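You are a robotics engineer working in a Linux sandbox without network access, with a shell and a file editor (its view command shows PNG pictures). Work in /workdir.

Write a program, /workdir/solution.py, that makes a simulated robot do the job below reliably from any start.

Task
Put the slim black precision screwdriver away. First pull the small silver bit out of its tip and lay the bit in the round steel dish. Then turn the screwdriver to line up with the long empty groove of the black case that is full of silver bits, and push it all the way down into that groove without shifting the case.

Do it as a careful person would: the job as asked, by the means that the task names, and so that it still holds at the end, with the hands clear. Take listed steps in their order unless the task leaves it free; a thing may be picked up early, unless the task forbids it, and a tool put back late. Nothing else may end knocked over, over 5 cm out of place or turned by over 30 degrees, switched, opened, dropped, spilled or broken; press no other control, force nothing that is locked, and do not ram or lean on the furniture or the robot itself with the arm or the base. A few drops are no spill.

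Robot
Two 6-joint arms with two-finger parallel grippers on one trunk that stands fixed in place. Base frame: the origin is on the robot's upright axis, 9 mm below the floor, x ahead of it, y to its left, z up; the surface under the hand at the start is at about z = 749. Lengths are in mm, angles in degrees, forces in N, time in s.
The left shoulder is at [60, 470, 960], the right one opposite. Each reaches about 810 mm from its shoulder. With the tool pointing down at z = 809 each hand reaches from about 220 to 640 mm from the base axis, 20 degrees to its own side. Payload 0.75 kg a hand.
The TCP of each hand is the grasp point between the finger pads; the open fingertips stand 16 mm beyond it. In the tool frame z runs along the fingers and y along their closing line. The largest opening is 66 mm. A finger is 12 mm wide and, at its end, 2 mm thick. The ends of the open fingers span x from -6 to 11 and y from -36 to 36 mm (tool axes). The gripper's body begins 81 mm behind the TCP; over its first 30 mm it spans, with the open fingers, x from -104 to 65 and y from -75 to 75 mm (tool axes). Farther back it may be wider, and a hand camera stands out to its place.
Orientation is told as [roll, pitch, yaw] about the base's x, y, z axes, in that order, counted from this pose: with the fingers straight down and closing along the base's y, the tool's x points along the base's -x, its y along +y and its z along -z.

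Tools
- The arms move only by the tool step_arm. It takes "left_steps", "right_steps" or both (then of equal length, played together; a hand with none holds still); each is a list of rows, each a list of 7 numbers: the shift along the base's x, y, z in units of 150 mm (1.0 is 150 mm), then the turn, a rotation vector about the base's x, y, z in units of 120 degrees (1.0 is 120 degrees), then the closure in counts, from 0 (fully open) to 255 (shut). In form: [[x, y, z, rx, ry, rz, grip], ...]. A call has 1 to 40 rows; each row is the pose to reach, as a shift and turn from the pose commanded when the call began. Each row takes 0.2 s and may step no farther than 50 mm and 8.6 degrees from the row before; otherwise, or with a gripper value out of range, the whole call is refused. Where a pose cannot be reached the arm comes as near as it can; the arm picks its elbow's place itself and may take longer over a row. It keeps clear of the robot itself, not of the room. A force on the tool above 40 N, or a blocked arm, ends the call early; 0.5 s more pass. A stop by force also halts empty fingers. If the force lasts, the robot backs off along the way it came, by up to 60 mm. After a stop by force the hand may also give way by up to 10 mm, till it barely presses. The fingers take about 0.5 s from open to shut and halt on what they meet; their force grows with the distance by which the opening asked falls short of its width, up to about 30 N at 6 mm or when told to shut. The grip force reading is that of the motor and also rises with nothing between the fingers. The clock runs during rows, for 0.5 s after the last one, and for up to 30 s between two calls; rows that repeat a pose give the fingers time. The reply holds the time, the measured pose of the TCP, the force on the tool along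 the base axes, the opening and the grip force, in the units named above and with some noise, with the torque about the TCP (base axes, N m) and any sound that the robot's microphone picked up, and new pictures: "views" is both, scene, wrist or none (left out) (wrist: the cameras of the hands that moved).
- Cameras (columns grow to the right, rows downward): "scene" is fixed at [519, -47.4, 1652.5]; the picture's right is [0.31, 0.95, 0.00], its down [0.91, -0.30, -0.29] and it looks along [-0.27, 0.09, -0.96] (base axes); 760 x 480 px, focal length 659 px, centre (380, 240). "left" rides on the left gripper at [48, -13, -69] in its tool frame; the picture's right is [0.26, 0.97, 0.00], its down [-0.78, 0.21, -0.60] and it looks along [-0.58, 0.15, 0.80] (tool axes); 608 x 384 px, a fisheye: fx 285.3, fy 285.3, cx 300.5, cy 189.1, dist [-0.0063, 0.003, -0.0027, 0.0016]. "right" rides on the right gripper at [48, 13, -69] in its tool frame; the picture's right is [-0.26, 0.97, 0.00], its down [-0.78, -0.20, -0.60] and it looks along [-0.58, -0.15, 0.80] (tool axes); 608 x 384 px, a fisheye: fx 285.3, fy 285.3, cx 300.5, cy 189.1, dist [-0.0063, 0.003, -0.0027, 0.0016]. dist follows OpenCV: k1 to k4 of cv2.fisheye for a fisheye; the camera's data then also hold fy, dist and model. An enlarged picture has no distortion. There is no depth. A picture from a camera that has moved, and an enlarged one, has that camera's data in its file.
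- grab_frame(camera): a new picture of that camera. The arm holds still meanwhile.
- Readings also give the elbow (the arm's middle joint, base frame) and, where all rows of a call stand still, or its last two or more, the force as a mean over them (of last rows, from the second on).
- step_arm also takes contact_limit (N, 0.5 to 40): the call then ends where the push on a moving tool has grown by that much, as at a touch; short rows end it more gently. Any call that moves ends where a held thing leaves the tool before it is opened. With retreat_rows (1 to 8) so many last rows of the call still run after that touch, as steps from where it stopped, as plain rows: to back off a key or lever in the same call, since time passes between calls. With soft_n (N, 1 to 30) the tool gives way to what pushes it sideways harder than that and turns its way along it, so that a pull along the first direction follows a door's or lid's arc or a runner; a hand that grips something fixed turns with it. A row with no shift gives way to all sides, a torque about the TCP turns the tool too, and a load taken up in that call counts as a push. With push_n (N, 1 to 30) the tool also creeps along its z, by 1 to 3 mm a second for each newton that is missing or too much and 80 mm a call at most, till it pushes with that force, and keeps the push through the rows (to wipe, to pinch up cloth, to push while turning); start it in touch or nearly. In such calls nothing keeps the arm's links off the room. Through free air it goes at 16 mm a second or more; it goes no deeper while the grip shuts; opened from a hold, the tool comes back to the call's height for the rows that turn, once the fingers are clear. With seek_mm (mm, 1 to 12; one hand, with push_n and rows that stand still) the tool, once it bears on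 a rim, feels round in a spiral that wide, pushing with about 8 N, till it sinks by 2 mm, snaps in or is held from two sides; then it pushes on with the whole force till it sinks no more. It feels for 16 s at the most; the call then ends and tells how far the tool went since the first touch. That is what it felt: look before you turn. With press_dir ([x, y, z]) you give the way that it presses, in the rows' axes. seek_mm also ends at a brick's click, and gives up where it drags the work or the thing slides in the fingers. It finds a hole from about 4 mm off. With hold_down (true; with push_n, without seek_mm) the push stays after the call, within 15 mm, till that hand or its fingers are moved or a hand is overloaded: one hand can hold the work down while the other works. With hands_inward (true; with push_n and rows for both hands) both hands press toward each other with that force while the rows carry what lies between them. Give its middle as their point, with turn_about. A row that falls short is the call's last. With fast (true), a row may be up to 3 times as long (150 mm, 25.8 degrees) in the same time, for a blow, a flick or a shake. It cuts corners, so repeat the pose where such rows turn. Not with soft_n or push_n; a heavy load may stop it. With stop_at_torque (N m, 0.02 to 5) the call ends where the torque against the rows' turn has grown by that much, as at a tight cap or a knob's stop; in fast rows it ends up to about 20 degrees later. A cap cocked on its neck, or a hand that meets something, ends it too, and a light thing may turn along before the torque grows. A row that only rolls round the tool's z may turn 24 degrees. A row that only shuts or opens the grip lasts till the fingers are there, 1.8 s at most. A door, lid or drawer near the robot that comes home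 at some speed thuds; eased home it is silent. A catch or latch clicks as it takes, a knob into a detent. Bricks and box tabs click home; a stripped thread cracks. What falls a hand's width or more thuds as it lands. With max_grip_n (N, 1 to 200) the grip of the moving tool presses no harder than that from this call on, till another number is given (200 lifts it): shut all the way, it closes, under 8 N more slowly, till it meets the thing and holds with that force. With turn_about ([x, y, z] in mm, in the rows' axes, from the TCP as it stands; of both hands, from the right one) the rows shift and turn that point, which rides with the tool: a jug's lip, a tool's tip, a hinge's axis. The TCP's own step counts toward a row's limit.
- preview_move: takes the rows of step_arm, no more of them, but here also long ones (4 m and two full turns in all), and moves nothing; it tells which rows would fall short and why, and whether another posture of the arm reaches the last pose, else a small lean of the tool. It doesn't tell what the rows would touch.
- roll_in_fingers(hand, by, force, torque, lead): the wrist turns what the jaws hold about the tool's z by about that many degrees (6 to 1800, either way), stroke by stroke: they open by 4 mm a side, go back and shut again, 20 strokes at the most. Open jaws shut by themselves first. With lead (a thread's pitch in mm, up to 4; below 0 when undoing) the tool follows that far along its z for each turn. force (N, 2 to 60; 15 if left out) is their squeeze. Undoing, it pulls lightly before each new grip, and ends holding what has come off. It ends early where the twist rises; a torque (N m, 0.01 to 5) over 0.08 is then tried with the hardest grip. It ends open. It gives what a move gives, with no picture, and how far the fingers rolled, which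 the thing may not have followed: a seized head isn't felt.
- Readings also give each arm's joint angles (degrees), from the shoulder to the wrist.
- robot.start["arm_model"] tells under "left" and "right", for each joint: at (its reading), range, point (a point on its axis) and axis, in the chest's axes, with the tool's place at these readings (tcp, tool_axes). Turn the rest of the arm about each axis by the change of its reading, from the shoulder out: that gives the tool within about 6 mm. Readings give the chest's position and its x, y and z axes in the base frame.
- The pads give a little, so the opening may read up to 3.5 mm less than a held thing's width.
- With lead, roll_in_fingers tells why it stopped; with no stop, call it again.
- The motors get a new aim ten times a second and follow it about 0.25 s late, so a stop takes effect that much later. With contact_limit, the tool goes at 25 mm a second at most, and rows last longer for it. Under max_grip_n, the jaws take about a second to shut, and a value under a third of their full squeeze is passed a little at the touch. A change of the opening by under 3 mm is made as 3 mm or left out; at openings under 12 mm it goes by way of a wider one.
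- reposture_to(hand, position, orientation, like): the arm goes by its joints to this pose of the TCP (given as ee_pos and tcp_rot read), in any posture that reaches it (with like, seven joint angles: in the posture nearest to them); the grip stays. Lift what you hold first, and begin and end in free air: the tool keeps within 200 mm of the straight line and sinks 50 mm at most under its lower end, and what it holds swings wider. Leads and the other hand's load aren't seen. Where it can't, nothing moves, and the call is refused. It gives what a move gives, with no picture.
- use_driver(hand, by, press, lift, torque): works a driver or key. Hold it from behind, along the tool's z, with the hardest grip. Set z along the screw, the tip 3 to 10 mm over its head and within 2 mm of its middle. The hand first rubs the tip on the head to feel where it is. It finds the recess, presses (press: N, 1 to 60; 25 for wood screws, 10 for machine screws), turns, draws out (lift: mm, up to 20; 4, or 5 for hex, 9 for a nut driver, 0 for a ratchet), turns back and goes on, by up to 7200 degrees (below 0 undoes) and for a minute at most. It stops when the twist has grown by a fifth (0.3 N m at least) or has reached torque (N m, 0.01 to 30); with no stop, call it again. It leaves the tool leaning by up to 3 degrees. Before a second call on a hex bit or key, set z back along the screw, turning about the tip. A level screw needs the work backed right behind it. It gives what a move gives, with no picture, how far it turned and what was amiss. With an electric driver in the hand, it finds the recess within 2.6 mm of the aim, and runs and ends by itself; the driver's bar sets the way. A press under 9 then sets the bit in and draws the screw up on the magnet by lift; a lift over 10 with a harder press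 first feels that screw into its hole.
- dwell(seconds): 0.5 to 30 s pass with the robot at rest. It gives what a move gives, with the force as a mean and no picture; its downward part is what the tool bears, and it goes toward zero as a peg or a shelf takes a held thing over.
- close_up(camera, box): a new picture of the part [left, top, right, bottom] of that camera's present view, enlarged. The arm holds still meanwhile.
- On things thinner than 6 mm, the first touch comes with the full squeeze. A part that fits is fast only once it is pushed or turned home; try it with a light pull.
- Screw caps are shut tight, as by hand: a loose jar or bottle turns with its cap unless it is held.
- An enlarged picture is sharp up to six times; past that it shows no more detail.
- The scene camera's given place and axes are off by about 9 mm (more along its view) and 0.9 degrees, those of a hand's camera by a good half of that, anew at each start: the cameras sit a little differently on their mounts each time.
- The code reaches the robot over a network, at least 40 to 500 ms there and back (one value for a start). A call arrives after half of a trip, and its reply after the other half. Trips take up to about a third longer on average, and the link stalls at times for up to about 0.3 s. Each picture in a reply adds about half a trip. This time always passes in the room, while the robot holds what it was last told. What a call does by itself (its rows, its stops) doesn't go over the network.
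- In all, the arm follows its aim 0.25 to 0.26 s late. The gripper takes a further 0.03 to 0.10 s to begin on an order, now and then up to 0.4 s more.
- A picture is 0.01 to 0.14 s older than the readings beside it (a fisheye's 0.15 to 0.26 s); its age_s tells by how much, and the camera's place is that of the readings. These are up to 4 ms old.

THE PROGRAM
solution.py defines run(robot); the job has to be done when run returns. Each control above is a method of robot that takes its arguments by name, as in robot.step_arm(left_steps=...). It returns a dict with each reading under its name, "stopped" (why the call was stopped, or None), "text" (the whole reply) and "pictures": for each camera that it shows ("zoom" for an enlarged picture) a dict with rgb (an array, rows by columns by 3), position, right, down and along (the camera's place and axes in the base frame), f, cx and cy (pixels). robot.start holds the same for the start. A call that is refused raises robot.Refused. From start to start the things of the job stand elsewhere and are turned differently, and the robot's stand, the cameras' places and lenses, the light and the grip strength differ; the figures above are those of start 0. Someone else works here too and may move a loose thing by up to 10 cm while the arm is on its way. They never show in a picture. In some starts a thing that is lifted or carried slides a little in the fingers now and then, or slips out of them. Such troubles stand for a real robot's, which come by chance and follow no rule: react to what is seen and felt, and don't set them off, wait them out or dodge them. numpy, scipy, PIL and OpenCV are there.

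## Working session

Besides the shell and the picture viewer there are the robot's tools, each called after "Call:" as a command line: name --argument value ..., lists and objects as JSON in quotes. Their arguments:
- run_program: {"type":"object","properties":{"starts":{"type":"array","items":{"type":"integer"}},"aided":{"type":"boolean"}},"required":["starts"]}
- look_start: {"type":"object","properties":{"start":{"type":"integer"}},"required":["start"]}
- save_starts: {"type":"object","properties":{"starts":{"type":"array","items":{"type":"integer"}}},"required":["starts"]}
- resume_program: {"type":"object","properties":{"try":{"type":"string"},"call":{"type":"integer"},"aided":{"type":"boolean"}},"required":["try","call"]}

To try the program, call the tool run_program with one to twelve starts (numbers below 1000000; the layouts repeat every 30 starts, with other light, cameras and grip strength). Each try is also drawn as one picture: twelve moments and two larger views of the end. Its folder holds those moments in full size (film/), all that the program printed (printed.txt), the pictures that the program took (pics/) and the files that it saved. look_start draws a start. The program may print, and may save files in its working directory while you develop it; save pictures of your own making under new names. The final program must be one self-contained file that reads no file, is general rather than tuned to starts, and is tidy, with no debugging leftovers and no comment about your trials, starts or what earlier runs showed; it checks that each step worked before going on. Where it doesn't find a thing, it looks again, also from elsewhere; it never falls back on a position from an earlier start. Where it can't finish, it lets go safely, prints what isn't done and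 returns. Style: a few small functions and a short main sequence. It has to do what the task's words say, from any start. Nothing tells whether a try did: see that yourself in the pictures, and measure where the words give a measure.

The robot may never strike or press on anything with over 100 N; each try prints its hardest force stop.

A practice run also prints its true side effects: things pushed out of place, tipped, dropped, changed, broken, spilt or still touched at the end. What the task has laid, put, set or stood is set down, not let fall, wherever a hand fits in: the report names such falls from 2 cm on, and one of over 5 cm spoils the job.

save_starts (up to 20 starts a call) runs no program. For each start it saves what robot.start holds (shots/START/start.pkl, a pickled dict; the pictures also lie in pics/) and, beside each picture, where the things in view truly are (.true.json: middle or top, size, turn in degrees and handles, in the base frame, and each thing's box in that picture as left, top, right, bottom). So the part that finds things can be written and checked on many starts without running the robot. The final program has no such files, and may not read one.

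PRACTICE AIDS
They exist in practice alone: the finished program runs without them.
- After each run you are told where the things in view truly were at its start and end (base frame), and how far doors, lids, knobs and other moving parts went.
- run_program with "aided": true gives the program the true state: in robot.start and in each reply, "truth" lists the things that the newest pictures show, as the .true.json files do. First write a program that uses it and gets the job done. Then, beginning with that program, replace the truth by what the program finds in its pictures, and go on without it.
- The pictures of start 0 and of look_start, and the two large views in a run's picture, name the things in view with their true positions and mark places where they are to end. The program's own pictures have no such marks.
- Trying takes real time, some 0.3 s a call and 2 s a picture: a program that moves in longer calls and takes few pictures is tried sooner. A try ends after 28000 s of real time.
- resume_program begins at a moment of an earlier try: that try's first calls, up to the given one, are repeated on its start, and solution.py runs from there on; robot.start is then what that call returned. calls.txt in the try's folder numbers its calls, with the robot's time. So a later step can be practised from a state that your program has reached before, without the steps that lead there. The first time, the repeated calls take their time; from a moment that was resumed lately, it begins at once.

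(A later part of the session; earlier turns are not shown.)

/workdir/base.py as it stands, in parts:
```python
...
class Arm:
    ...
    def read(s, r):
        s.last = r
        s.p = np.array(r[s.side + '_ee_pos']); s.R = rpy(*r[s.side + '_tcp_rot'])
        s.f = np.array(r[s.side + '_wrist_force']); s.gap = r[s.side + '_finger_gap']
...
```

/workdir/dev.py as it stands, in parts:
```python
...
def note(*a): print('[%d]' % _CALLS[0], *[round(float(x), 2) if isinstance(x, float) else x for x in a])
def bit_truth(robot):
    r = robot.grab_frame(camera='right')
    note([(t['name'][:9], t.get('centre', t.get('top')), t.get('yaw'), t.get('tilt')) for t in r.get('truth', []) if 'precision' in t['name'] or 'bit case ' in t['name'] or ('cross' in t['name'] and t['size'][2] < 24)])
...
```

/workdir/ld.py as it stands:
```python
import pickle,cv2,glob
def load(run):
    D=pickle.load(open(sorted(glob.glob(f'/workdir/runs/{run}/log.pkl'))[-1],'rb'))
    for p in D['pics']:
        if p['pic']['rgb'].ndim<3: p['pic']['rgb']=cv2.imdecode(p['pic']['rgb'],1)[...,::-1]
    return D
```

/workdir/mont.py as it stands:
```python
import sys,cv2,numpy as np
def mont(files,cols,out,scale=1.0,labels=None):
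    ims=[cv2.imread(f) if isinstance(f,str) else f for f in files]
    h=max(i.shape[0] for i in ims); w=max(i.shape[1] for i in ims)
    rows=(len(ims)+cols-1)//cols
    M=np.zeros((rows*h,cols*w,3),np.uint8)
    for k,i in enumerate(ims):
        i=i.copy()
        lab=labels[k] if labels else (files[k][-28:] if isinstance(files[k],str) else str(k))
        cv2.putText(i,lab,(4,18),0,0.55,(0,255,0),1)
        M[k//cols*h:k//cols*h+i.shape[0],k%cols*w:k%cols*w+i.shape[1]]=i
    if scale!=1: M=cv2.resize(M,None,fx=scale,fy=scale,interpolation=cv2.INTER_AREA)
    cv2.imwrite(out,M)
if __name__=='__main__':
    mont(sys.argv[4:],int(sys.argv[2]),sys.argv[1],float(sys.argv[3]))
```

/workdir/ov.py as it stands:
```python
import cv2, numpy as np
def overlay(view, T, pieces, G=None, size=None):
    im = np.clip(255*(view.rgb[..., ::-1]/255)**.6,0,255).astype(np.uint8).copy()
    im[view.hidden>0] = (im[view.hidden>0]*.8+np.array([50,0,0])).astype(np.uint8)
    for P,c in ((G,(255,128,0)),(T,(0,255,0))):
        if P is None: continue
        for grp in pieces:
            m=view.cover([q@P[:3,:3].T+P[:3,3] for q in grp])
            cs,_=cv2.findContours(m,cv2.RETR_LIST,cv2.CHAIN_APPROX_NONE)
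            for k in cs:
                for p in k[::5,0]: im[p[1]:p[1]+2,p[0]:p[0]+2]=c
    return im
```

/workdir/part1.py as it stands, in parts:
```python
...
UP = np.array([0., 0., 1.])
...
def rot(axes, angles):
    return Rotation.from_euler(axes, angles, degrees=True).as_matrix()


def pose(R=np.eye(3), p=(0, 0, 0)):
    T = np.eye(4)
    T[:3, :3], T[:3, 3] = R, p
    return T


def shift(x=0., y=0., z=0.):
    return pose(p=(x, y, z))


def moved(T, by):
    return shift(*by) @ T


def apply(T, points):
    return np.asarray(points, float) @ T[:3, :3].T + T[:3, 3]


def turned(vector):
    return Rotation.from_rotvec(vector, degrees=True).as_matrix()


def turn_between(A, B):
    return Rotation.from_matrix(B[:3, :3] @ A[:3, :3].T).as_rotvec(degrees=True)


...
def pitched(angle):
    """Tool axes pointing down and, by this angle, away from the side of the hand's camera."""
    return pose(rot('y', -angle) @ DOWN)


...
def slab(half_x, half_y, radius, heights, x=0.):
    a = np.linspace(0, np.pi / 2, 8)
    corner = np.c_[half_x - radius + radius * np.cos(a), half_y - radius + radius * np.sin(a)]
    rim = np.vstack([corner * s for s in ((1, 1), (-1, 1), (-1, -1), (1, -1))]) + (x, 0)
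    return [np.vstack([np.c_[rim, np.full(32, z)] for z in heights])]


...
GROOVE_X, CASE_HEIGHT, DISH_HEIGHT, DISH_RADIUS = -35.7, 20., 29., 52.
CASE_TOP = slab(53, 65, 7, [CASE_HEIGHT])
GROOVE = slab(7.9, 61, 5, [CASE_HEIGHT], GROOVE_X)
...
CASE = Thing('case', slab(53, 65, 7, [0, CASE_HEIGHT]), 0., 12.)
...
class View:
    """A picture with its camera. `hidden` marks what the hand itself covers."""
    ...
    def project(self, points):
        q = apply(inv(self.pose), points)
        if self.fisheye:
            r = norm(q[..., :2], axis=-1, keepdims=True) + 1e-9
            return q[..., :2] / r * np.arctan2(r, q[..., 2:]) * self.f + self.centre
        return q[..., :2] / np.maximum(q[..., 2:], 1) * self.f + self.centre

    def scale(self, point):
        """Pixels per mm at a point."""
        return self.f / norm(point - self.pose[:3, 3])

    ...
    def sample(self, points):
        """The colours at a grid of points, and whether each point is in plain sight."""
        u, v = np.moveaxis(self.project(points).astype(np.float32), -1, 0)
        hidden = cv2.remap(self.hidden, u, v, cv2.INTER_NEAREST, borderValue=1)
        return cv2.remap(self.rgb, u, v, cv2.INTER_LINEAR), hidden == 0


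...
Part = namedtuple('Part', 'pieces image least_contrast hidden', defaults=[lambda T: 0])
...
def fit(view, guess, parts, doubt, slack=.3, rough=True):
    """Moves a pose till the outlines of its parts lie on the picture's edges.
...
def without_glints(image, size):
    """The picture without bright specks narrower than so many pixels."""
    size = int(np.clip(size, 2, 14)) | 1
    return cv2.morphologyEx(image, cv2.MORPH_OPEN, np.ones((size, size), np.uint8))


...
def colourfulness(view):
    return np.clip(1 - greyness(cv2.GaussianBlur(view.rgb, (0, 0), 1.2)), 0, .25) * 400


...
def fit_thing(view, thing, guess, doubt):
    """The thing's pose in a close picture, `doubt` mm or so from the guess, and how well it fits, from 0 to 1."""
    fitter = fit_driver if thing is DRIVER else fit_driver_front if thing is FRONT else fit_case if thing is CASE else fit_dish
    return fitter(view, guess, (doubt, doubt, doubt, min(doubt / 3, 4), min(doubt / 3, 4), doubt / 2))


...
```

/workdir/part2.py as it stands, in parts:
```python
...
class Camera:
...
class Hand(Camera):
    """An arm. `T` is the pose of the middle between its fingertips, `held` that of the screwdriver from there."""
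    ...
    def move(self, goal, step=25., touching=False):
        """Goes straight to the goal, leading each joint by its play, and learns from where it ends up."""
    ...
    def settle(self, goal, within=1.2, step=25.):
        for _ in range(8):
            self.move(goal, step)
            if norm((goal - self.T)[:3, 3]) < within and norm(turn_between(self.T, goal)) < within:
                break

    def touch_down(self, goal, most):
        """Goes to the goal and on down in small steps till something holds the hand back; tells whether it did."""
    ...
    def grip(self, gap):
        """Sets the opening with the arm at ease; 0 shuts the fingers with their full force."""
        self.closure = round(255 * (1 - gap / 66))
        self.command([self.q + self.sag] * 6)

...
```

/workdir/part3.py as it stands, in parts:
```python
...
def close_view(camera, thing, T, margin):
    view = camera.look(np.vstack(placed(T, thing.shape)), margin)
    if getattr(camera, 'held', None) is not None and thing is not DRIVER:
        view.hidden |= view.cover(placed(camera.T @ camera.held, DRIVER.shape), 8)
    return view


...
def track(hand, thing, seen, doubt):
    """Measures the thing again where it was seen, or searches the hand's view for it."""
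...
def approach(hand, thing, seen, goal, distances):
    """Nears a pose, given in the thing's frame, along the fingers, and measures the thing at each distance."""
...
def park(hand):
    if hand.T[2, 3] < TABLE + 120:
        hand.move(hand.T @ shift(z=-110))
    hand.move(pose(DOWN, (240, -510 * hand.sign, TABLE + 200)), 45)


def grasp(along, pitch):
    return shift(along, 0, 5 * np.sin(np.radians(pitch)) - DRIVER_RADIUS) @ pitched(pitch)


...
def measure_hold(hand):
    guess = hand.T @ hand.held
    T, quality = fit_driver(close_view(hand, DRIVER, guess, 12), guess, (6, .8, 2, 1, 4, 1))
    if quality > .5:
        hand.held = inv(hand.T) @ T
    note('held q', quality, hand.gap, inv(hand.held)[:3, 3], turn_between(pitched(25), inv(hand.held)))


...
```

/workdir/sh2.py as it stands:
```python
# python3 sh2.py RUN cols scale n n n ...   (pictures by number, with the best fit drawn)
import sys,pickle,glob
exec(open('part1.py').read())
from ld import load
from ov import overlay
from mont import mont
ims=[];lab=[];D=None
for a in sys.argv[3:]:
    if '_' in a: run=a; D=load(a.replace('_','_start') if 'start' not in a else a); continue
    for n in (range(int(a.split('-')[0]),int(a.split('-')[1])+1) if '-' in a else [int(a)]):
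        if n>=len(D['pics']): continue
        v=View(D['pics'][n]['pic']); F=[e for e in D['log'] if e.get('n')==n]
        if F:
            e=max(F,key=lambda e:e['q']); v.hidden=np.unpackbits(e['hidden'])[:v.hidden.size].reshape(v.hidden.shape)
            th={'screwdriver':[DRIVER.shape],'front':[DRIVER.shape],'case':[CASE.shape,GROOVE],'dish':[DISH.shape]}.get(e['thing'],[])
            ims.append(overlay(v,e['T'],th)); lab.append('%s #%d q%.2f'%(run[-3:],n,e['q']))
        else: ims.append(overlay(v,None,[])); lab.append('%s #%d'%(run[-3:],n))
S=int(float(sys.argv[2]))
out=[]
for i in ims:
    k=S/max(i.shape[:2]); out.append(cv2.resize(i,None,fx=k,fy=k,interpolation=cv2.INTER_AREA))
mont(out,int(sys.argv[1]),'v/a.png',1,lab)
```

Call:
resume_program --try "016_start2" --call 112 --aided true

```text
start 2: the program ran to its end; ended at 209 s after 35 calls; force stops 0; side effects: driver is still touched; picture: runs/022_start2/film.png
truly, at the start (base frame, mm): precision screwdriver middle [467.0, 92.0, 748.0], turned 10.0 degrees; steel parts dish middle [420.0, 387.0, 757.0], turned 12.0 degrees; bit case groove top [386.0, -60.0, 749.0], turned 170.0 degrees; nut socket bit middle [397.0, -115.0, 763.0], turned 170.0 degrees; nut socket bit middle [411.0, -118.0, 763.0], turned 170.0 degrees; nut socket bit middle [407.0, -61.0, 763.0], turned 170.0 degrees; thick hex bit middle [413.0, -107.0, 763.0], turned 170.0 degrees; nut socket bit middle [426.0, -120.0, 763.0], turned 170.0 degrees; nut socket bit middle [421.0, -64.0, 763.0], turned 170.0 degrees; nut socket bit middle [440.0, -123.0, 763.0], turned 170.0 degrees; nut socket bit middle [435.0, -67.0, 763.0], turned 170.0 degrees; bit case middle [421.0, -67.0, 752.0], turned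 170.0 degrees; nut socket bit middle [450.0, -69.0, 763.0], turned 170.0 degrees; nut socket bit middle [454.0, -125.0, 763.0], turned 170.0 degrees; kitchen scale tare button middle [595.0, -178.0, 761.0], slid to -0.0 (shut 0.0, open 2.0); checker test button middle [594.0, 214.0, 770.0], slid to -0.0 (shut 0.0, open 2.0)
truly, at the end (base frame, mm): precision screwdriver middle [384.0, -57.0, 770.0], turned -9.0 degrees; steel parts dish middle [420.0, 387.0, 757.0], turned 12.0 degrees; bit case groove top [386.0, -60.0, 749.0], turned 170.0 degrees; pointed bit middle [405.0, -72.0, 763.0], turned 170.0 degrees; nut socket bit middle [407.0, -61.0, 763.0], turned 170.0 degrees; flat-tip bit middle [403.0, -83.0, 763.0], turned 170.0 degrees; thin hex bit middle [401.0, -94.0, 763.0], turned 170.0 degrees; pointed bit middle [419.0, -75.0, 763.0], turned 170.0 degrees; nut socket bit middle [421.0, -64.0, 763.0], turned 170.0 degrees; flat-tip bit middle [417.0, -85.0, 763.0], turned 170.0 degrees; thick hex bit middle [399.0, -104.0, 763.0], turned 170.0 degrees; thin hex bit middle [415.0, -96.0, 763.0], turned 170.0 degrees; nut socket bit middle [397.0, -115.0, 763.0], turned 170.0 degrees; bit case middle [421.0, -67.0, 752.0], turned 170.0 degrees; thick hex bit middle [413.0, -107.0, 763.0], turned 170.0 degrees; pointed bit middle [433.0, -77.0, 763.0], turned 170.0 degrees
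truly, parts that move: kitchen scale tare button slides from 0 (shut) to 2 (open) mm: -0 at the start, -0 to -0 on the way, -0 at the end; checker test button slides from 0 (shut) to 2 (open) mm: -0 at the start, -0 to -0 on the way, -0 at the end
   #3 in hand
[5] held q 0.92 11.3 [-4.9 -0.4 -5. ] [-1.1 -0.1 -0.2]
   #4 case d12 q0.78 [415.3 -75.1 734.1] [-5.7 -8.1 -7.9] [-2.4  1.7  1.9]
[11] [('precision', [385.0, -114.0, 859.0], -15.0, 89), ('bit case ', [386.0, -60.0, 749.0], 170.0, None)]
   #6 case d6 q0.72 [417.8 -73.9 734.9] [2.5 1.2 0.8] [-0.1  0.2 -0.1]
[16] [('precision', [393.0, -100.0, 807.0], -8.0, 91), ('bit case ', [386.0, -60.0, 749.0], 170.0, None)]
   #8 case d6 q0.90 [419.2 -73.2 734.8] [ 1.4  0.7 -0. ] [ 0.4 -0.3 -0.1]
[23] [('precision', [381.0, -87.0, 788.0], -8.0, 91), ('bit case ', [386.0, -60.0, 749.0], 170.0, None)]
   #10 case d4 q0.86 [420.  -72.4 735.2] [0.8 0.7 0.4] [ 0.1 -0.3 -0. ]
[27] [('precision', [382.0, -78.0, 774.0], -9.0, 91), ('bit case ', [386.0, -60.0, 749.0], 170.0, None)]
   #12 case d4 q0.86 [421.1 -73.6 735.5] [ 1.9 -0.5  0.6] [-1.1  0.   0.2]
[31] [('precision', [384.0, -57.0, 770.0], -9.0, 91), ('bit case ', [386.0, -60.0, 749.0], 170.0, None)]
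```

```bash
cd /workdir && python3 sh2.py 3 600 022_2 4 6 8 10 12 13
```

```text
(no output)
```

View /workdir/v/a.png

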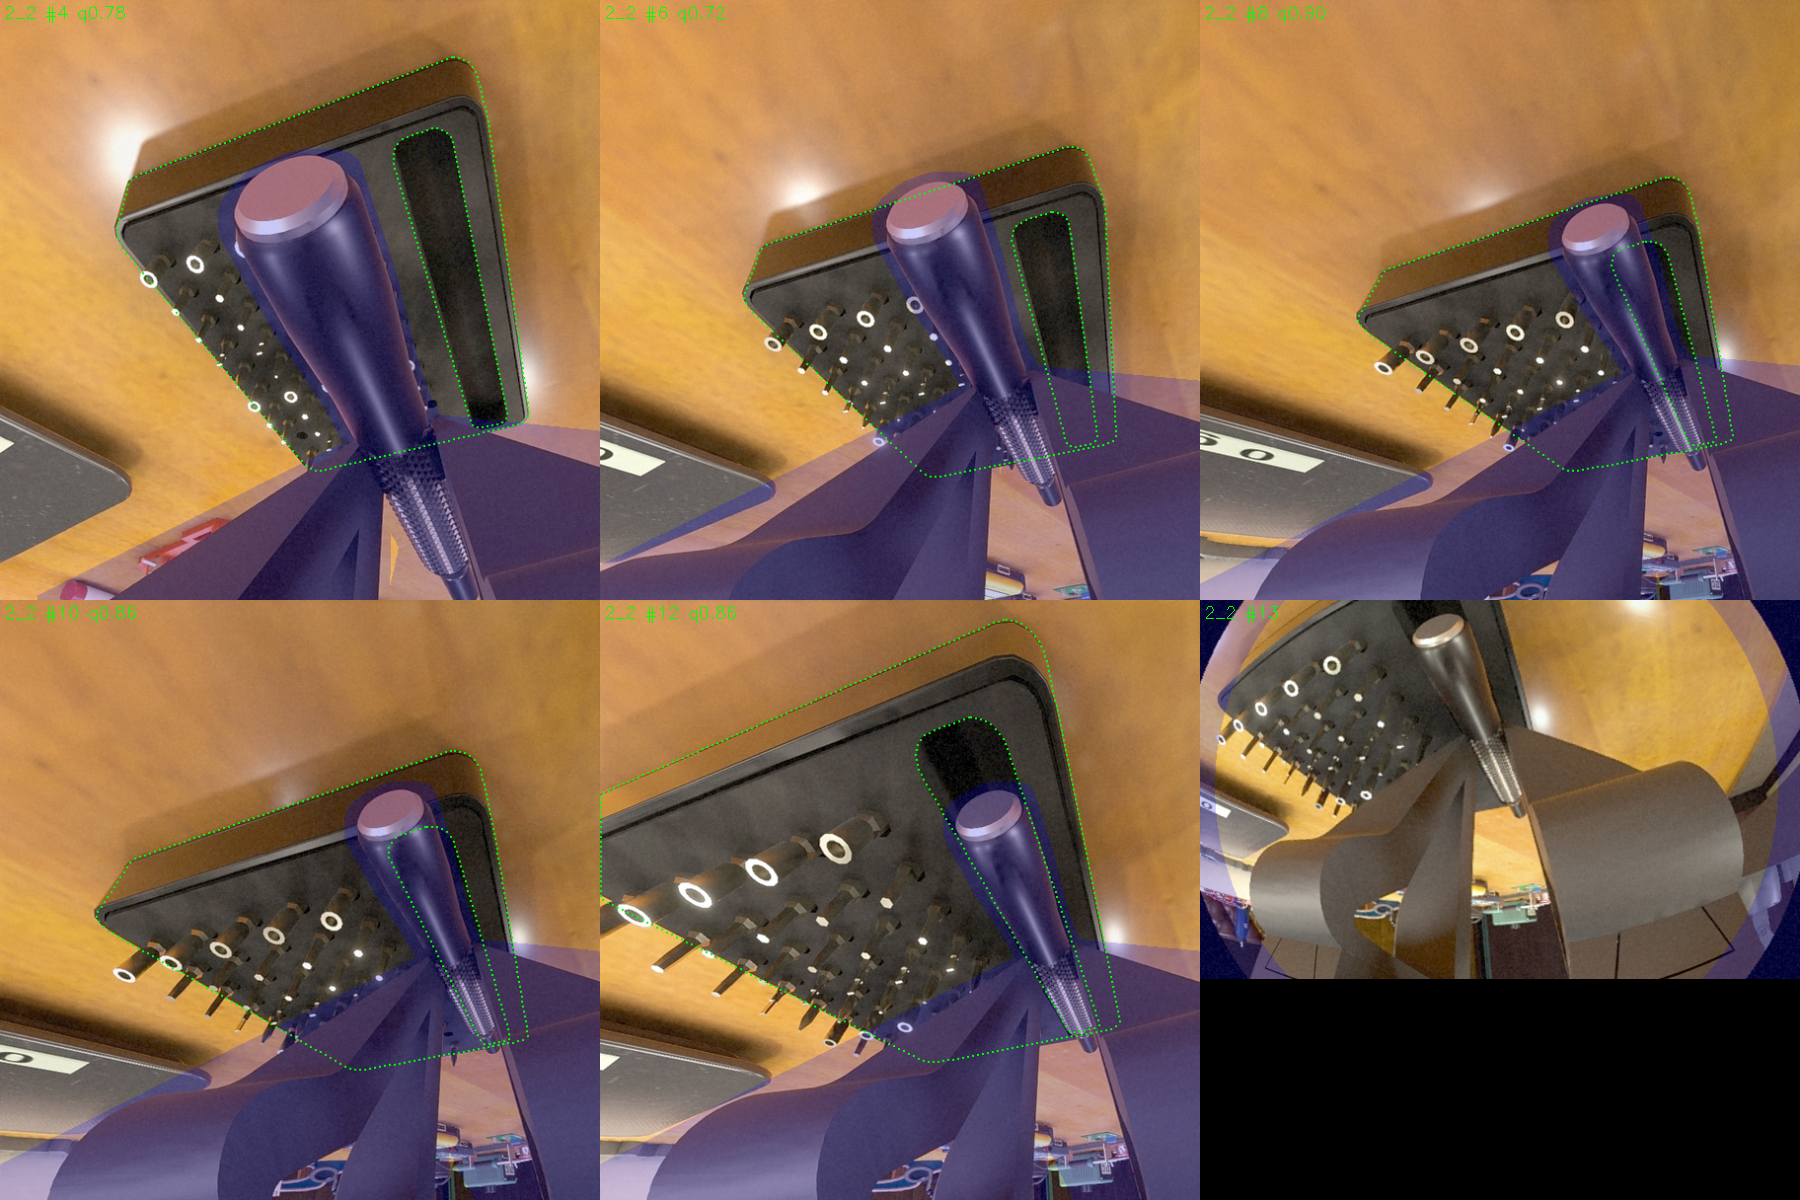

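```bash
cd /workdir && tail -2 runs/022_start2/calls.txt && cat > x1.py <<'E'
def run(robot):
    scene, left, right = Camera(robot, 'scene'), Hand(robot, 'left'), Hand(robot, 'right')
    left.tip, right.tip = shift(5.8, -3.3, 8.4), shift(6.3, -.4, 16.5)
    right.closure, right.held = 255, inv(grasp(-8, 25))
    left.grip(14)
    left.move(left.T @ shift(z=-70))
    park(left)
    measure_hold(right)
    case = pose(rot('z', -10), (421, -67, 742))
    seat = shift(GROOVE_X, 0, 26) @ pose(rot('z', 90))
    for offset, doubt in (((-60, -10, 90), 12), ((-15, -5, 30), 8), ((-2, 0, 12), 4)):
        right.settle(case @ seat @ shift(*offset) @ inv(right.held), 1.5)
        case = track(right, CASE, case, doubt)
    right.settle(case @ seat @ shift(-2, 0, 9) @ inv(right.held), 1)
    bit_truth(robot)
    right.touch_down(case @ seat @ shift(-2, 0, 6) @ inv(right.held), 30)
    case = track(right, CASE, case, 3)
    note('over groove', (inv(case) @ right.T @ right.held)[:3, 3], (inv(case) @ right.T)[:3, 3])
    bit_truth(robot)
    right.grip(17)
    right.held = None
    bit_truth(robot)
    right.move(moved(right.T, 40 * UP))
    case = track(right, CASE, case, 8)
    bit_truth(robot)
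    right.grip(0)
    push = seat @ pitched(15)
    case = approach(right, CASE, case, push, (25, 12))
    right.touch_down(moved(case @ push, 6 * UP), 30)
    start = right.T
    for depth in (8, 12, 16, 20):
        right.move(moved(start, -depth * UP), 4, touching=True)
        case = track(right, CASE, case, 3)
        note('press', depth, (inv(case) @ right.T)[:3, 3], right.force)
        bit_truth(robot)
        if right.force[2] > 28:
            break
    right.move(right.T @ shift(z=-70))
    track(right, CASE, case, 8)
    park(right)
    close_view(scene, CASE, case, 25)
E
cat part1.py part2.py part3.py x1.py dev.py > solution.py
```

```text
146 208.2 s grab_frame
147 208.6 s grab_frame
```

Call:
resume_program --try "016_start2" --call 112 --aided true

```text
start 2: the program ran to its end; ended at 217 s after 37 calls; force stops 0; side effects: none; picture: runs/023_start2/film.png
truly, at the start (base frame, mm): precision screwdriver middle [467.0, 92.0, 748.0], turned 10.0 degrees; steel parts dish middle [420.0, 387.0, 757.0], turned 12.0 degrees; bit case groove top [386.0, -60.0, 749.0], turned 170.0 degrees; nut socket bit middle [397.0, -115.0, 763.0], turned 170.0 degrees; nut socket bit middle [411.0, -118.0, 763.0], turned 170.0 degrees; nut socket bit middle [407.0, -61.0, 763.0], turned 170.0 degrees; thick hex bit middle [413.0, -107.0, 763.0], turned 170.0 degrees; nut socket bit middle [426.0, -120.0, 763.0], turned 170.0 degrees; nut socket bit middle [421.0, -64.0, 763.0], turned 170.0 degrees; nut socket bit middle [440.0, -123.0, 763.0], turned 170.0 degrees; nut socket bit middle [435.0, -67.0, 763.0], turned 170.0 degrees; bit case middle [421.0, -67.0, 752.0], turned 170.0 degrees; nut socket bit middle [450.0, -69.0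, 763.0], turned 170.0 degrees; nut socket bit middle [454.0, -125.0, 763.0], turned 170.0 degrees; kitchen scale tare button middle [595.0, -178.0, 761.0], slid to -0.0 (shut 0.0, open 2.0); checker test button middle [594.0, 214.0, 770.0], slid to -0.0 (shut 0.0, open 2.0)
truly, at the end (base frame, mm): precision screwdriver middle [383.0, -58.0, 755.0], turned 80.0 degrees; steel parts dish middle [420.0, 387.0, 757.0], turned 12.0 degrees; bit case groove top [383.0, -60.0, 749.0], turned 170.0 degrees; nut socket bit middle [404.0, -61.0, 763.0], turned 170.0 degrees; pointed bit middle [402.0, -72.0, 763.0], turned 170.0 degrees; flat-tip bit middle [400.0, -83.0, 763.0], turned 170.0 degrees; nut socket bit middle [418.0, -64.0, 763.0], turned 170.0 degrees; thick hex bit middle [406.0, -51.0, 763.0], turned 170.0 degrees; thin hex bit middle [398.0, -94.0, 763.0], turned 170.0 degrees; pointed bit middle [416.0, -75.0, 763.0], turned 170.0 degrees; flat-tip bit middle [414.0, -85.0, 763.0], turned 170.0 degrees; thin hex bit middle [408.0, -40.0, 763.0], turned 170.0 degrees; thick hex bit middle [420.0, -53.0, 763.0], turned 170.0 degrees; thick hex bit middle [396.0, -104.0, 763.0], turned 170.0 degrees; thin hex bit middle [412.0, -96.0, 763.0], turned 170.0 degrees; nut socket bit middle [432.0, -67.0, 763.0], turned 170.0 degrees
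truly, parts that move: kitchen scale tare button slides from 0 (shut) to 2 (open) mm: -0 at the start, -0 to -0 on the way, -0 at the end; checker test button slides from 0 (shut) to 2 (open) mm: -0 at the start, -0 to -0 on the way, -0 at the end
   #3 in hand
[5] held q 0.92 11.3 [-4.9 -0.4 -5. ] [-1.1 -0.1 -0.2]
   #4 case d12 q0.77 [415.5 -75.3 734. ] [-5.5 -8.3 -8. ] [-2.4  1.8  1.9]
   #5 case d8 q0.90 [419.9 -74.  735.1] [4.4 1.3 1.1] [-0.5 -0.3 -0.1]
   #6 case d4 q0.82 [421.  -74.4 734.7] [ 1.1 -0.4 -0.4] [-0.5  0.1  0.1]
[19] [('precision', [386.0, -60.0, 771.0], -7.0, 92), ('bit case ', [386.0, -60.0, 749.0], 170.0, None)]
[20]    down 0 -2.0 0.85 [-6.  -7.9  4.6]
[21]    down 3 -2.5 1.35 [-1.6 -0.4  4.9]
[22]    down 6 -0.6 3.75 [-11.2 -11.5   7.6]
[23]    down 9 -0.09 6.66 [-5.7 -3.1 10.4]
   #7 case d3 q0.78 [420.9 -73.3 732.7] [-0.1  1.1 -2. ] [-0.3  1.3  0.2]
[24] over groove [-35.4  -0.5  31.1] [-34.8  -5.2  26. ]
[25] [('precision', [388.0, -58.0, 766.0], -9.0, 91), ('bit case ', [386.0, -60.0, 749.0], 170.0, None)]
[27] [('precision', [384.0, -57.0, 755.0], 81.0, 91), ('bit case ', [383.0, -60.0, 749.0], 170.0, None)]
   #8 case d8 q0.60 [416.  -75.5 729.7] [-4.9 -2.2 -2.9] [ 0.4  2.2 -0.5]
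Traceback (most recent call last):
  File "solution.py", line 764, in run
    try: _run(_Robot(robot))
         ~~~~^^^^^^^^^^^^^^^
  File "solution.py", line 703, in run
    case = track(right, CASE, case, 8)
  File "solution.py", line 547, in track
    raise Trouble(f'the {hand.name} hand lost sight of the {thing.name}')
<run_path>.Trouble: the right hand lost sight of the case
```

```bash
cd /workdir && sed -i "s/'case':\[CASE.shape,GROOVE\]/'case':[CASE.shape,GROOVE,CASE_TOP]/" sh2.py && sed -i 's/\*\*.6,0,255/**.5,0,255/; s/k\[::5,0\]: im\[p\[1\]:p\[1\]+2,p\[0\]:p\[0\]+2\]/k[::5,0]: im[p[1]:p[1]+1,p[0]:p[0]+1]/' ov.py && python3 sh2.py 2 880 023_2 4 6 7 8
```

```text
(no output)
```

View /workdir/v/a.png

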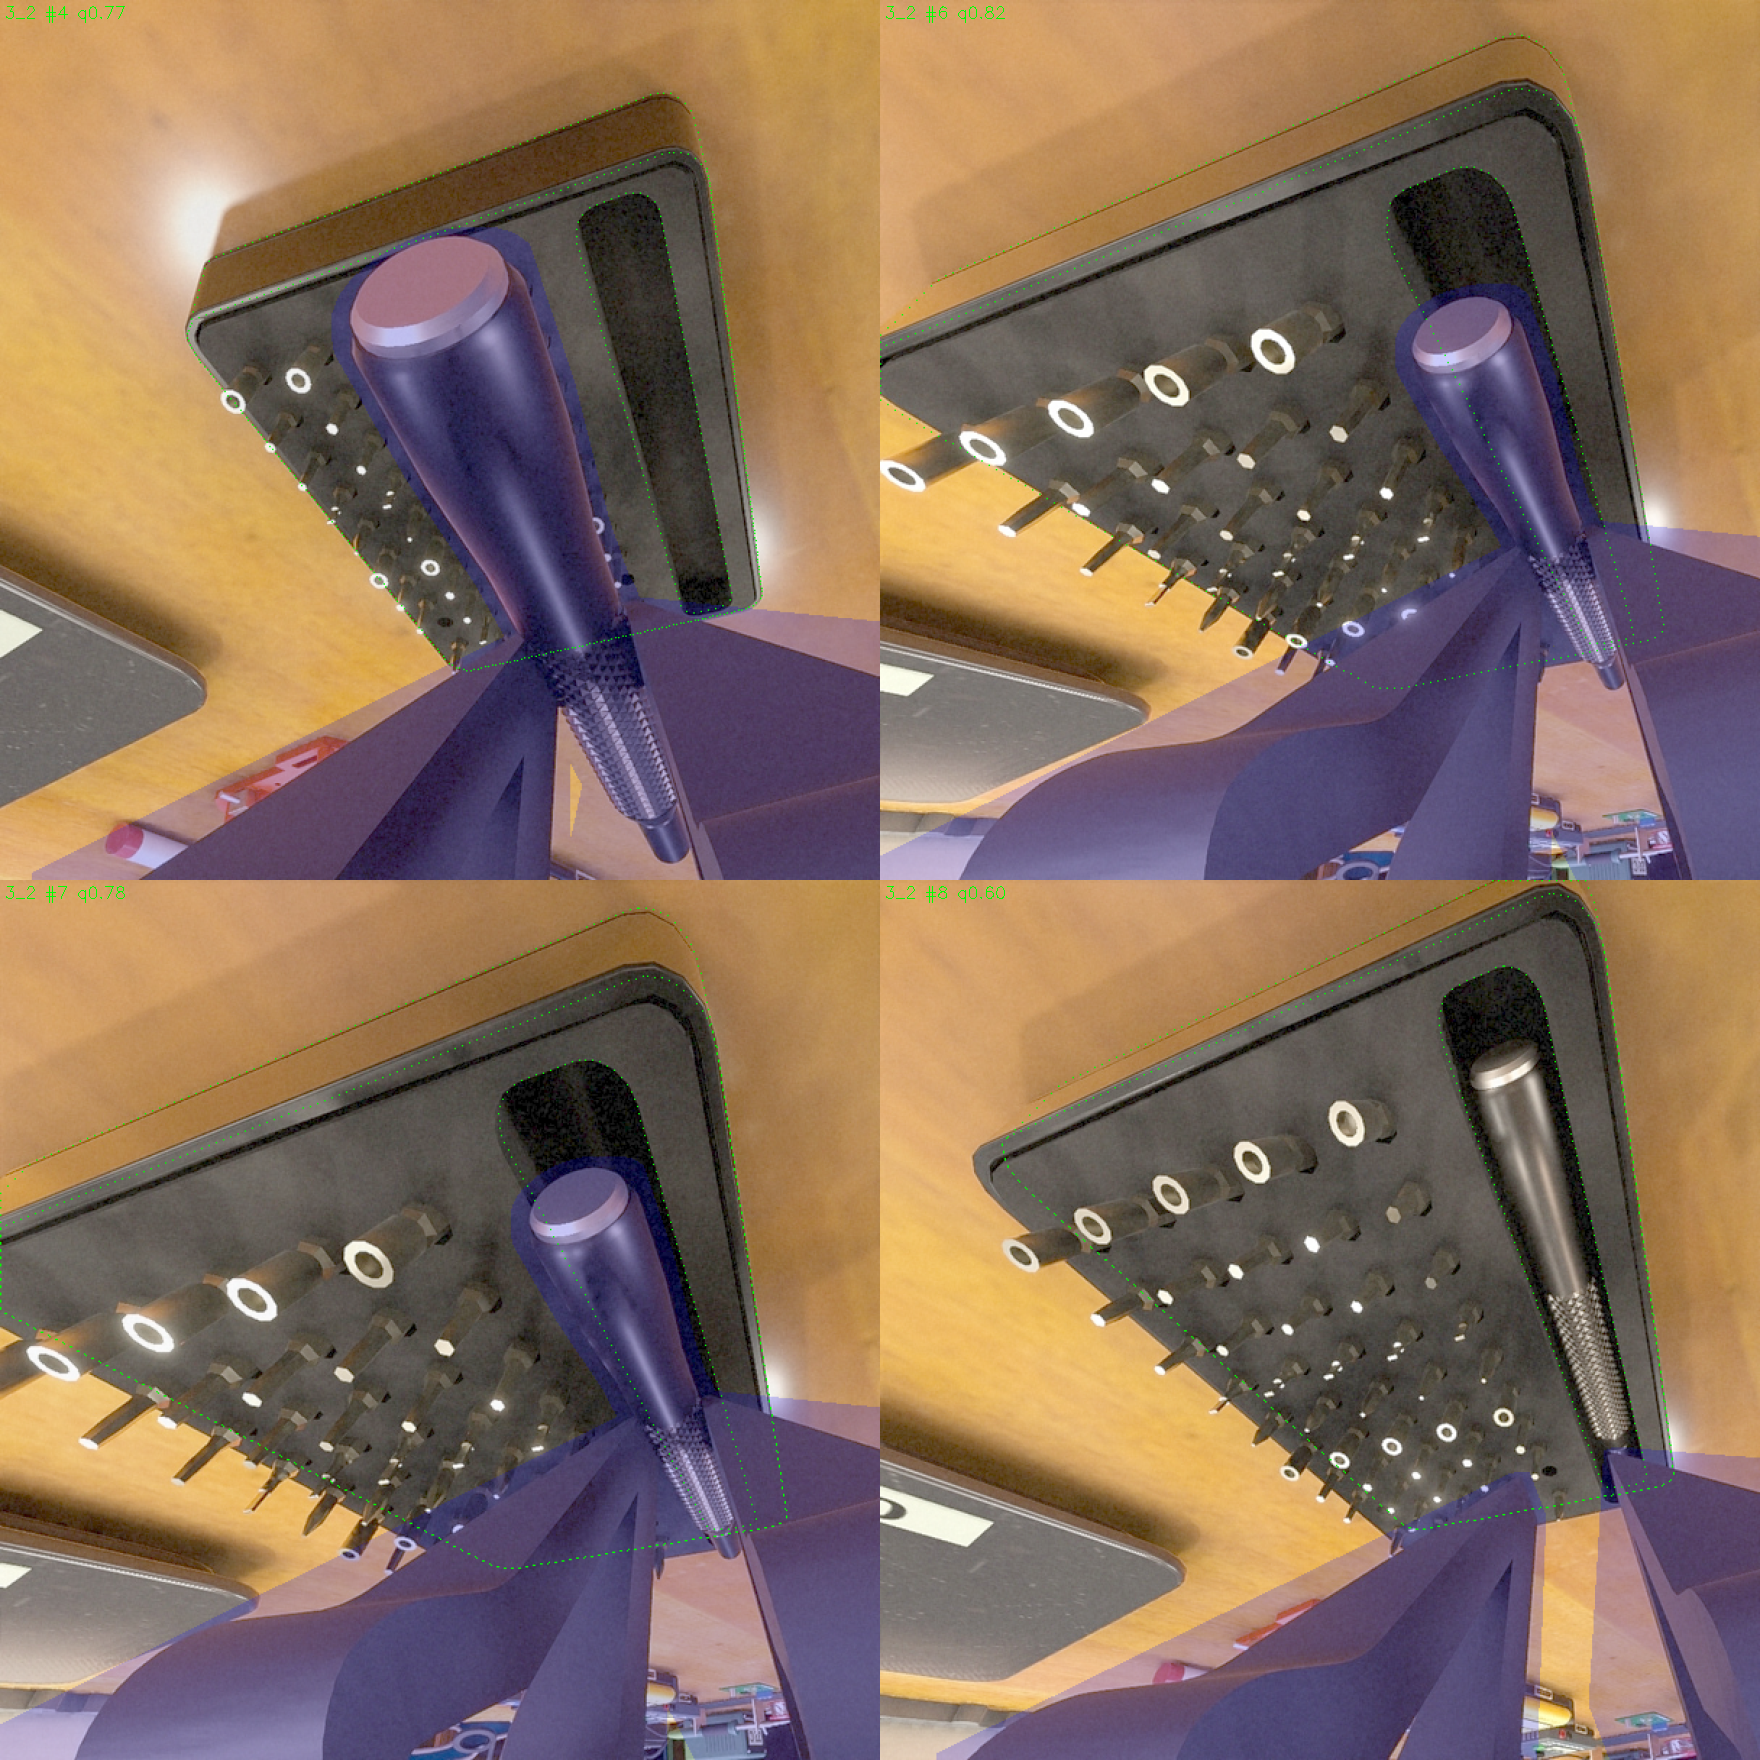

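```bash
cd /workdir && cat > t13.py <<'E'
exec(open('part1.py').read())
from ld import load
import json,glob
from scipy.optimize import least_squares
np.set_printoptions(precision=2,suppress=True,linewidth=170)
P=[];G=[]
for f in glob.glob('shots/*/pics/*.true.json'):
    T=json.load(open(f)); T=T if isinstance(T,list) else T.get('things',T)
    g=[t for t in T if t['name']=='bit case groove']
    if not g: continue
    C=pose(rot('z',g[0]['yaw']-180),np.array(g[0]['top'])-(0,0,7))
    for t in T:
        if t['name']=='nut socket bit': P.append([*apply(inv(C),t['centre']),t['foot_top_z'][1]-C[2,3],t['size'][2]])
        if t['name']=='bit case': G.append([*apply(inv(C),t['centre']),*(np.array(t['foot_top_z'])-C[2,3])])
P=np.array(P); print('case',np.mean(G,0),len(G))
for y in (-52,3):
    for x in (21,35.5,50,64.5,79):
        k=(abs(P[:,0]-x)<4)&(abs(P[:,1]-y)<4); print(k.sum(),P[k].mean(0))
E
python3 t13.py
```

```text
case [35.62 -0.3   9.88  0.   19.75] 24
111 [ 20.91 -51.8   21.14  35.14  28.  ]
114 [ 35.33 -51.93  21.    35.18  28.  ]
108 [ 49.82 -51.73  21.19  35.19  28.  ]
99 [ 64.47 -51.94  21.21  35.21  28.  ]
78 [ 78.62 -51.77  21.23  35.23  28.  ]
42 [20.85  2.76 21.   35.07 28.  ]
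27 [35.42  2.75 21.   35.   28.  ]
15 [49.82  2.56 21.   35.   28.  ]
12 [64.21  2.18 21.   35.25 28.  ]
3 [79.03  2.16 21.   35.   28.  ]
```

```bash
cd /workdir && cat > t14.py <<'E'
exec(open('part1.py').read())
from ld import load
from scipy.optimize import least_squares
np.set_printoptions(precision=2,suppress=True,linewidth=170)
D=load('023_start2'); n=8
v=View(D['pics'][n]['pic']); e=[e for e in D['log'] if e.get('n')==n][0]
P=np.array([(-35.7+20.9+14.45*i,y,35.15) for y in (-51.83,2.7) for i in range(5)])
uv=(np.array([(1346,1123),(1252,1160),(1170,1194),(1092,1226),(1020,1254),(1503,1417),(1446,1432),(1392,1446),(1339,1460),(1289,1473)])-880+.5)*608/880-.5
r=least_squares(lambda x:(v.project(apply(e['T']@pose(turned(x[3:]),x[:3]),P))-uv).ravel(),np.zeros(6))
print(r.x,r.fun)
T=e['T']@pose(turned(r.x[3:]),r.x[:3]); print('cam',apply(inv(T),v.pose[:3,3]), 'groove shift',apply(inv(e['T'])@T,(-35.7,0,20)))
k=9
X,Y=np.meshgrid(np.arange(62,-62,-1/k),np.arange(-80,72,1/k))
rgb,_=v.sample(apply(T,np.dstack([X,Y,0*X+20]))); im=np.clip(255*(rgb[...,::-1]/255)**.45,0,255).astype(np.uint8).copy()
for s in (CASE_TOP,GROOVE):
    h=cv2.convexHull(np.c_[(62-s[0][:,0])*k,(s[0][:,1]+80)*k].round().astype(np.int32)); cv2.polylines(im,[h],True,(0,255,0),1)
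c=apply(inv(T),v.pose[:3,3]); b=CASE.shape[0][:32]; b=c+(b-c)*(c[2]-20)/c[2]
cv2.polylines(im,[cv2.convexHull(np.c_[(62-b[:,0])*k,(b[:,1]+80)*k].round().astype(np.int32))],True,(255,255,0),1)
cv2.imwrite('v/a.png',im)
E
python3 t14.py
```

```text
[ 0.26 -4.71  7.12  1.71 -2.72  0.01] [-0.93  0.09  1.24 -0.07 -0.12 -0.08 -0.02 -0.42 -0.27  0.46  0.17  0.16  0.03  0.05 -0.4   0.16  0.16 -0.15  0.21 -0.19]
cam [-46.15 -72.11 120.6 ] groove shift [-36.35  -5.29  25.4 ]
```

View /workdir/v/a.png

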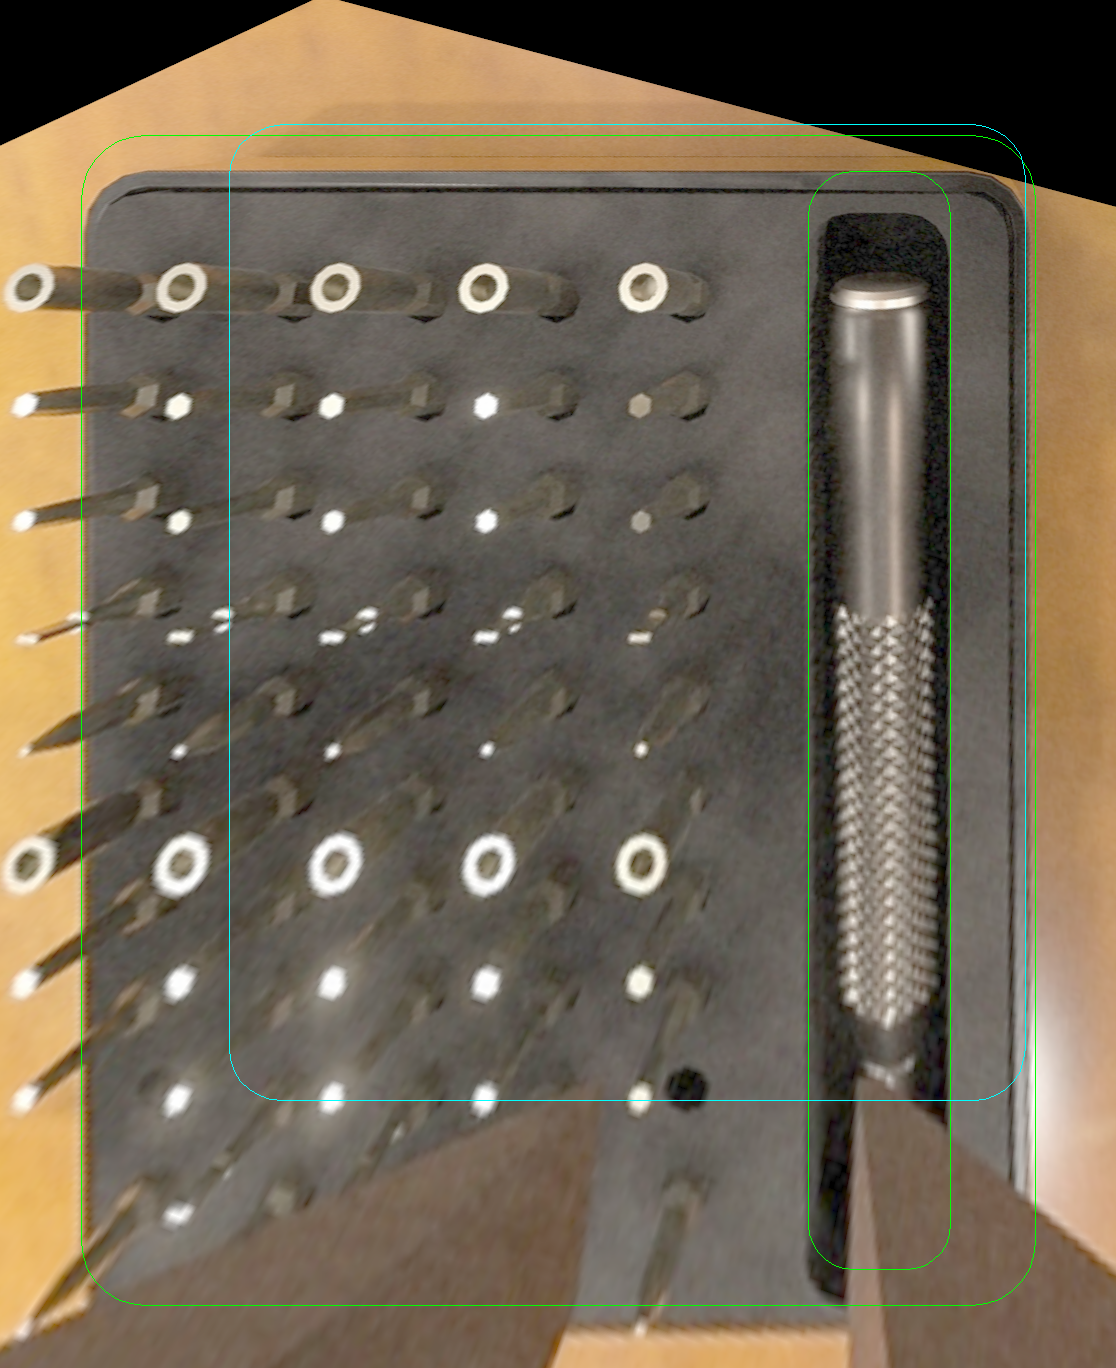

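```bash
cd /workdir && cat > t15.py <<'E'
import sys
exec(open('part1.py').read())
from ld import load
np.set_printoptions(precision=1,suppress=True,linewidth=170)
Ds={r:load(r) for r in ('023_start2','022_start2')}
def mk(mode):
  def fit_case(view, guess, doubt):
    top = Part(CASE_TOP, without_glints(colourfulness(view), 7), .035)
    box = Part(CASE.shape, without_glints(view.light, 5 * view.scale(guess[:3, 3])), .025)
    groove = Part(GROOVE, cv2.GaussianBlur(view.rgb.mean(2), (0, 0), 1.2), .008)
    T, shares = fit(view, fit(view, guess, [top], doubt)[0], {0:[box, groove],1:[top,groove],2:[top,box,groove]}[mode], doubt, .8, rough=False)
    return T, shares
  return fit_case
GROOVE = slab(7.5, 61, 5, [CASE_HEIGHT], -35.9)
CASE_TOP = slab(52.8, 65, 7, [CASE_HEIGHT-.8,CASE_HEIGHT-.3])
for mode in (0,1,2):
    fit_case=mk(mode); print(mode)
    for r,ns in (('023_start2',(4,5,6,7,8)),('022_start2',(6,8,10))):
      D=Ds[r]
      for n in ns:
        v=View(D['pics'][n]['pic']); e=[e for e in D['log'] if e.get('n')==n][0]; v.hidden=np.unpackbits(e['hidden'])[:v.hidden.size].reshape(v.hidden.shape)
        T,q=fit_thing(v,CASE,e['guess'],max(e['doubt'],6))
        print(' ',n,(q*100).round(),apply(T,(-35.8,0,20)),apply(inv(e['T'])@T,(-35.8,0,20)),turn_between(np.eye(4),T))
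E
python3 t15.py; grep -n "#" runs/016_start4/printed.txt | tail -3; python3 - <<'E'
import sys; sys.path.insert(0,'/workdir')
from ld import load
D=load('020_start0')
print([(e['n'],round(float(e['q']),2)) for e in D['log'] if 'n' in e and e['doubt']!=12][:16])
E
python3 sh2.py 4 460 016_4 13 14 16 19 020_0 17-20
```

```text
0
  4 [83. 97.] [380.6 -69.2 754.4] [-35.9   0.1  19.6] [-2.6  1.2 -8.3]
  5 [55. 87.] [385.1 -68.8 759.4] [-35.7  -1.1  23.7] [-2.6 -1.2 -8.8]
  6 [69. 83.] [386.2 -67.9 753.2] [-35.8   0.4  18. ] [-4.   0.2 -8.3]
  7 [72. 83.] [386.5 -66.8 752.5] [-35.7   0.3  18.5] [-4.3  1.8 -8.1]
  8 [63. 71.] [382.6 -69.8 756.1] [-35.9  -1.   23.6] [-2.   1.  -8.3]
  6 [ 82. 100.] [382.9 -67.7 755.4] [-35.9   0.1  19.7] [-2.6  1.4 -8.3]
  8 [ 82. 100.] [384.4 -67.1 755.1] [-35.8   0.2  19.5] [-2.2  1.  -8.4]
  10 [79. 97.] [385.1 -66.3 755.1] [-35.7   0.2  19.4] [-2.1  0.6 -8.5]
1
  4 [69. 88.] [380.4 -69.7 754. ] [-36.   -0.3  19.2] [-3.   1.5 -8.2]
  5 [68. 16.] [385.8 -69.6 761.8] [-34.8  -1.9  26. ] [-1.7 -1.  -8.8]
  6 [90. 66.] [386.5 -68.  752.1] [-35.4   0.4  16.8] [-2.9 -0.7 -8.5]
  7 [76. 68.] [386.7 -67.1 752.1] [-35.5   0.1  18. ] [-2.8  1.1 -8.2]
  8 [91. 56.] [382.8 -69.6 754.7] [-35.6  -0.6  22.2] [-2.7  1.  -8.4]
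  6 [96. 89.] [382.9 -67.8 754.8] [-35.9   0.1  19.1] [-2.5  1.6 -8.2]
  8 [93. 38.] [384.5 -67.2 753.9] [-35.6   0.2  18.3] [-2.9  1.4 -8.2]
  10 [86. 90.] [385.3 -66.3 754. ] [-35.5   0.3  18.3] [-2.7  0.8 -8.5]
2
  4 [88. 90. 65.] [380.9 -69.3 754.7] [-35.6   0.1  19.9] [-1.6  1.6 -8. ]
  5 [67. 62. 14.] [385.4 -69.6 762.6] [-35.3  -2.   26.8] [-1.1  0.5 -8.4]
  6 [89. 73. 64.] [386.3 -68.1 753.3] [-35.6   0.1  18.1] [-2.5 -0.3 -8.4]
  7 [75. 71. 66.] [386.6 -67.1 752.8] [-35.6   0.   18.8] [-2.5  1.5 -8.1]
  8 [93. 59. 56.] [382.7 -69.6 755.6] [-35.7  -0.7  23.1] [-2.6  1.3 -8.4]
  6 [94. 78. 90.] [382.9 -67.8 755.9] [-35.9   0.   20.1] [-1.6  1.6 -8.2]
  8 [88. 78. 66.] [384.4 -67.2 755.3] [-35.7   0.1  19.7] [-1.8  1.4 -8.3]
  10 [85. 79. 93.] [385.2 -66.5 755.5] [-35.7   0.1  19.8] [-1.8  0.9 -8.4]
12:   #10 dish d12 q1.00 [429.5 211.2 761.6] [ 0.4 -1.8 -0.4] [-0.9  0.3 -0. ]
16:   #16 screw d12 q0.63 [444.1  -3.  753.2] [-26.4  -3.    7.2] [-0.6  5.5  1.5]
18:   #19 screw d12 q0.62 [447.5  -2.  752.5] [-20.   -2.    6.5] [-1.   9.1  2.1]
[(7, 0.92), (8, 0.71), (9, 0.63), (10, 0.76), (11, 0.95), (16, 0.87), (17, 0.72), (18, 0.61), (26, 0.81), (27, 0.72), (28, 0.64), (29, 0.64), (34, 0.85), (35, 0.73), (36, 0.7), (37, 0.4)]
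```

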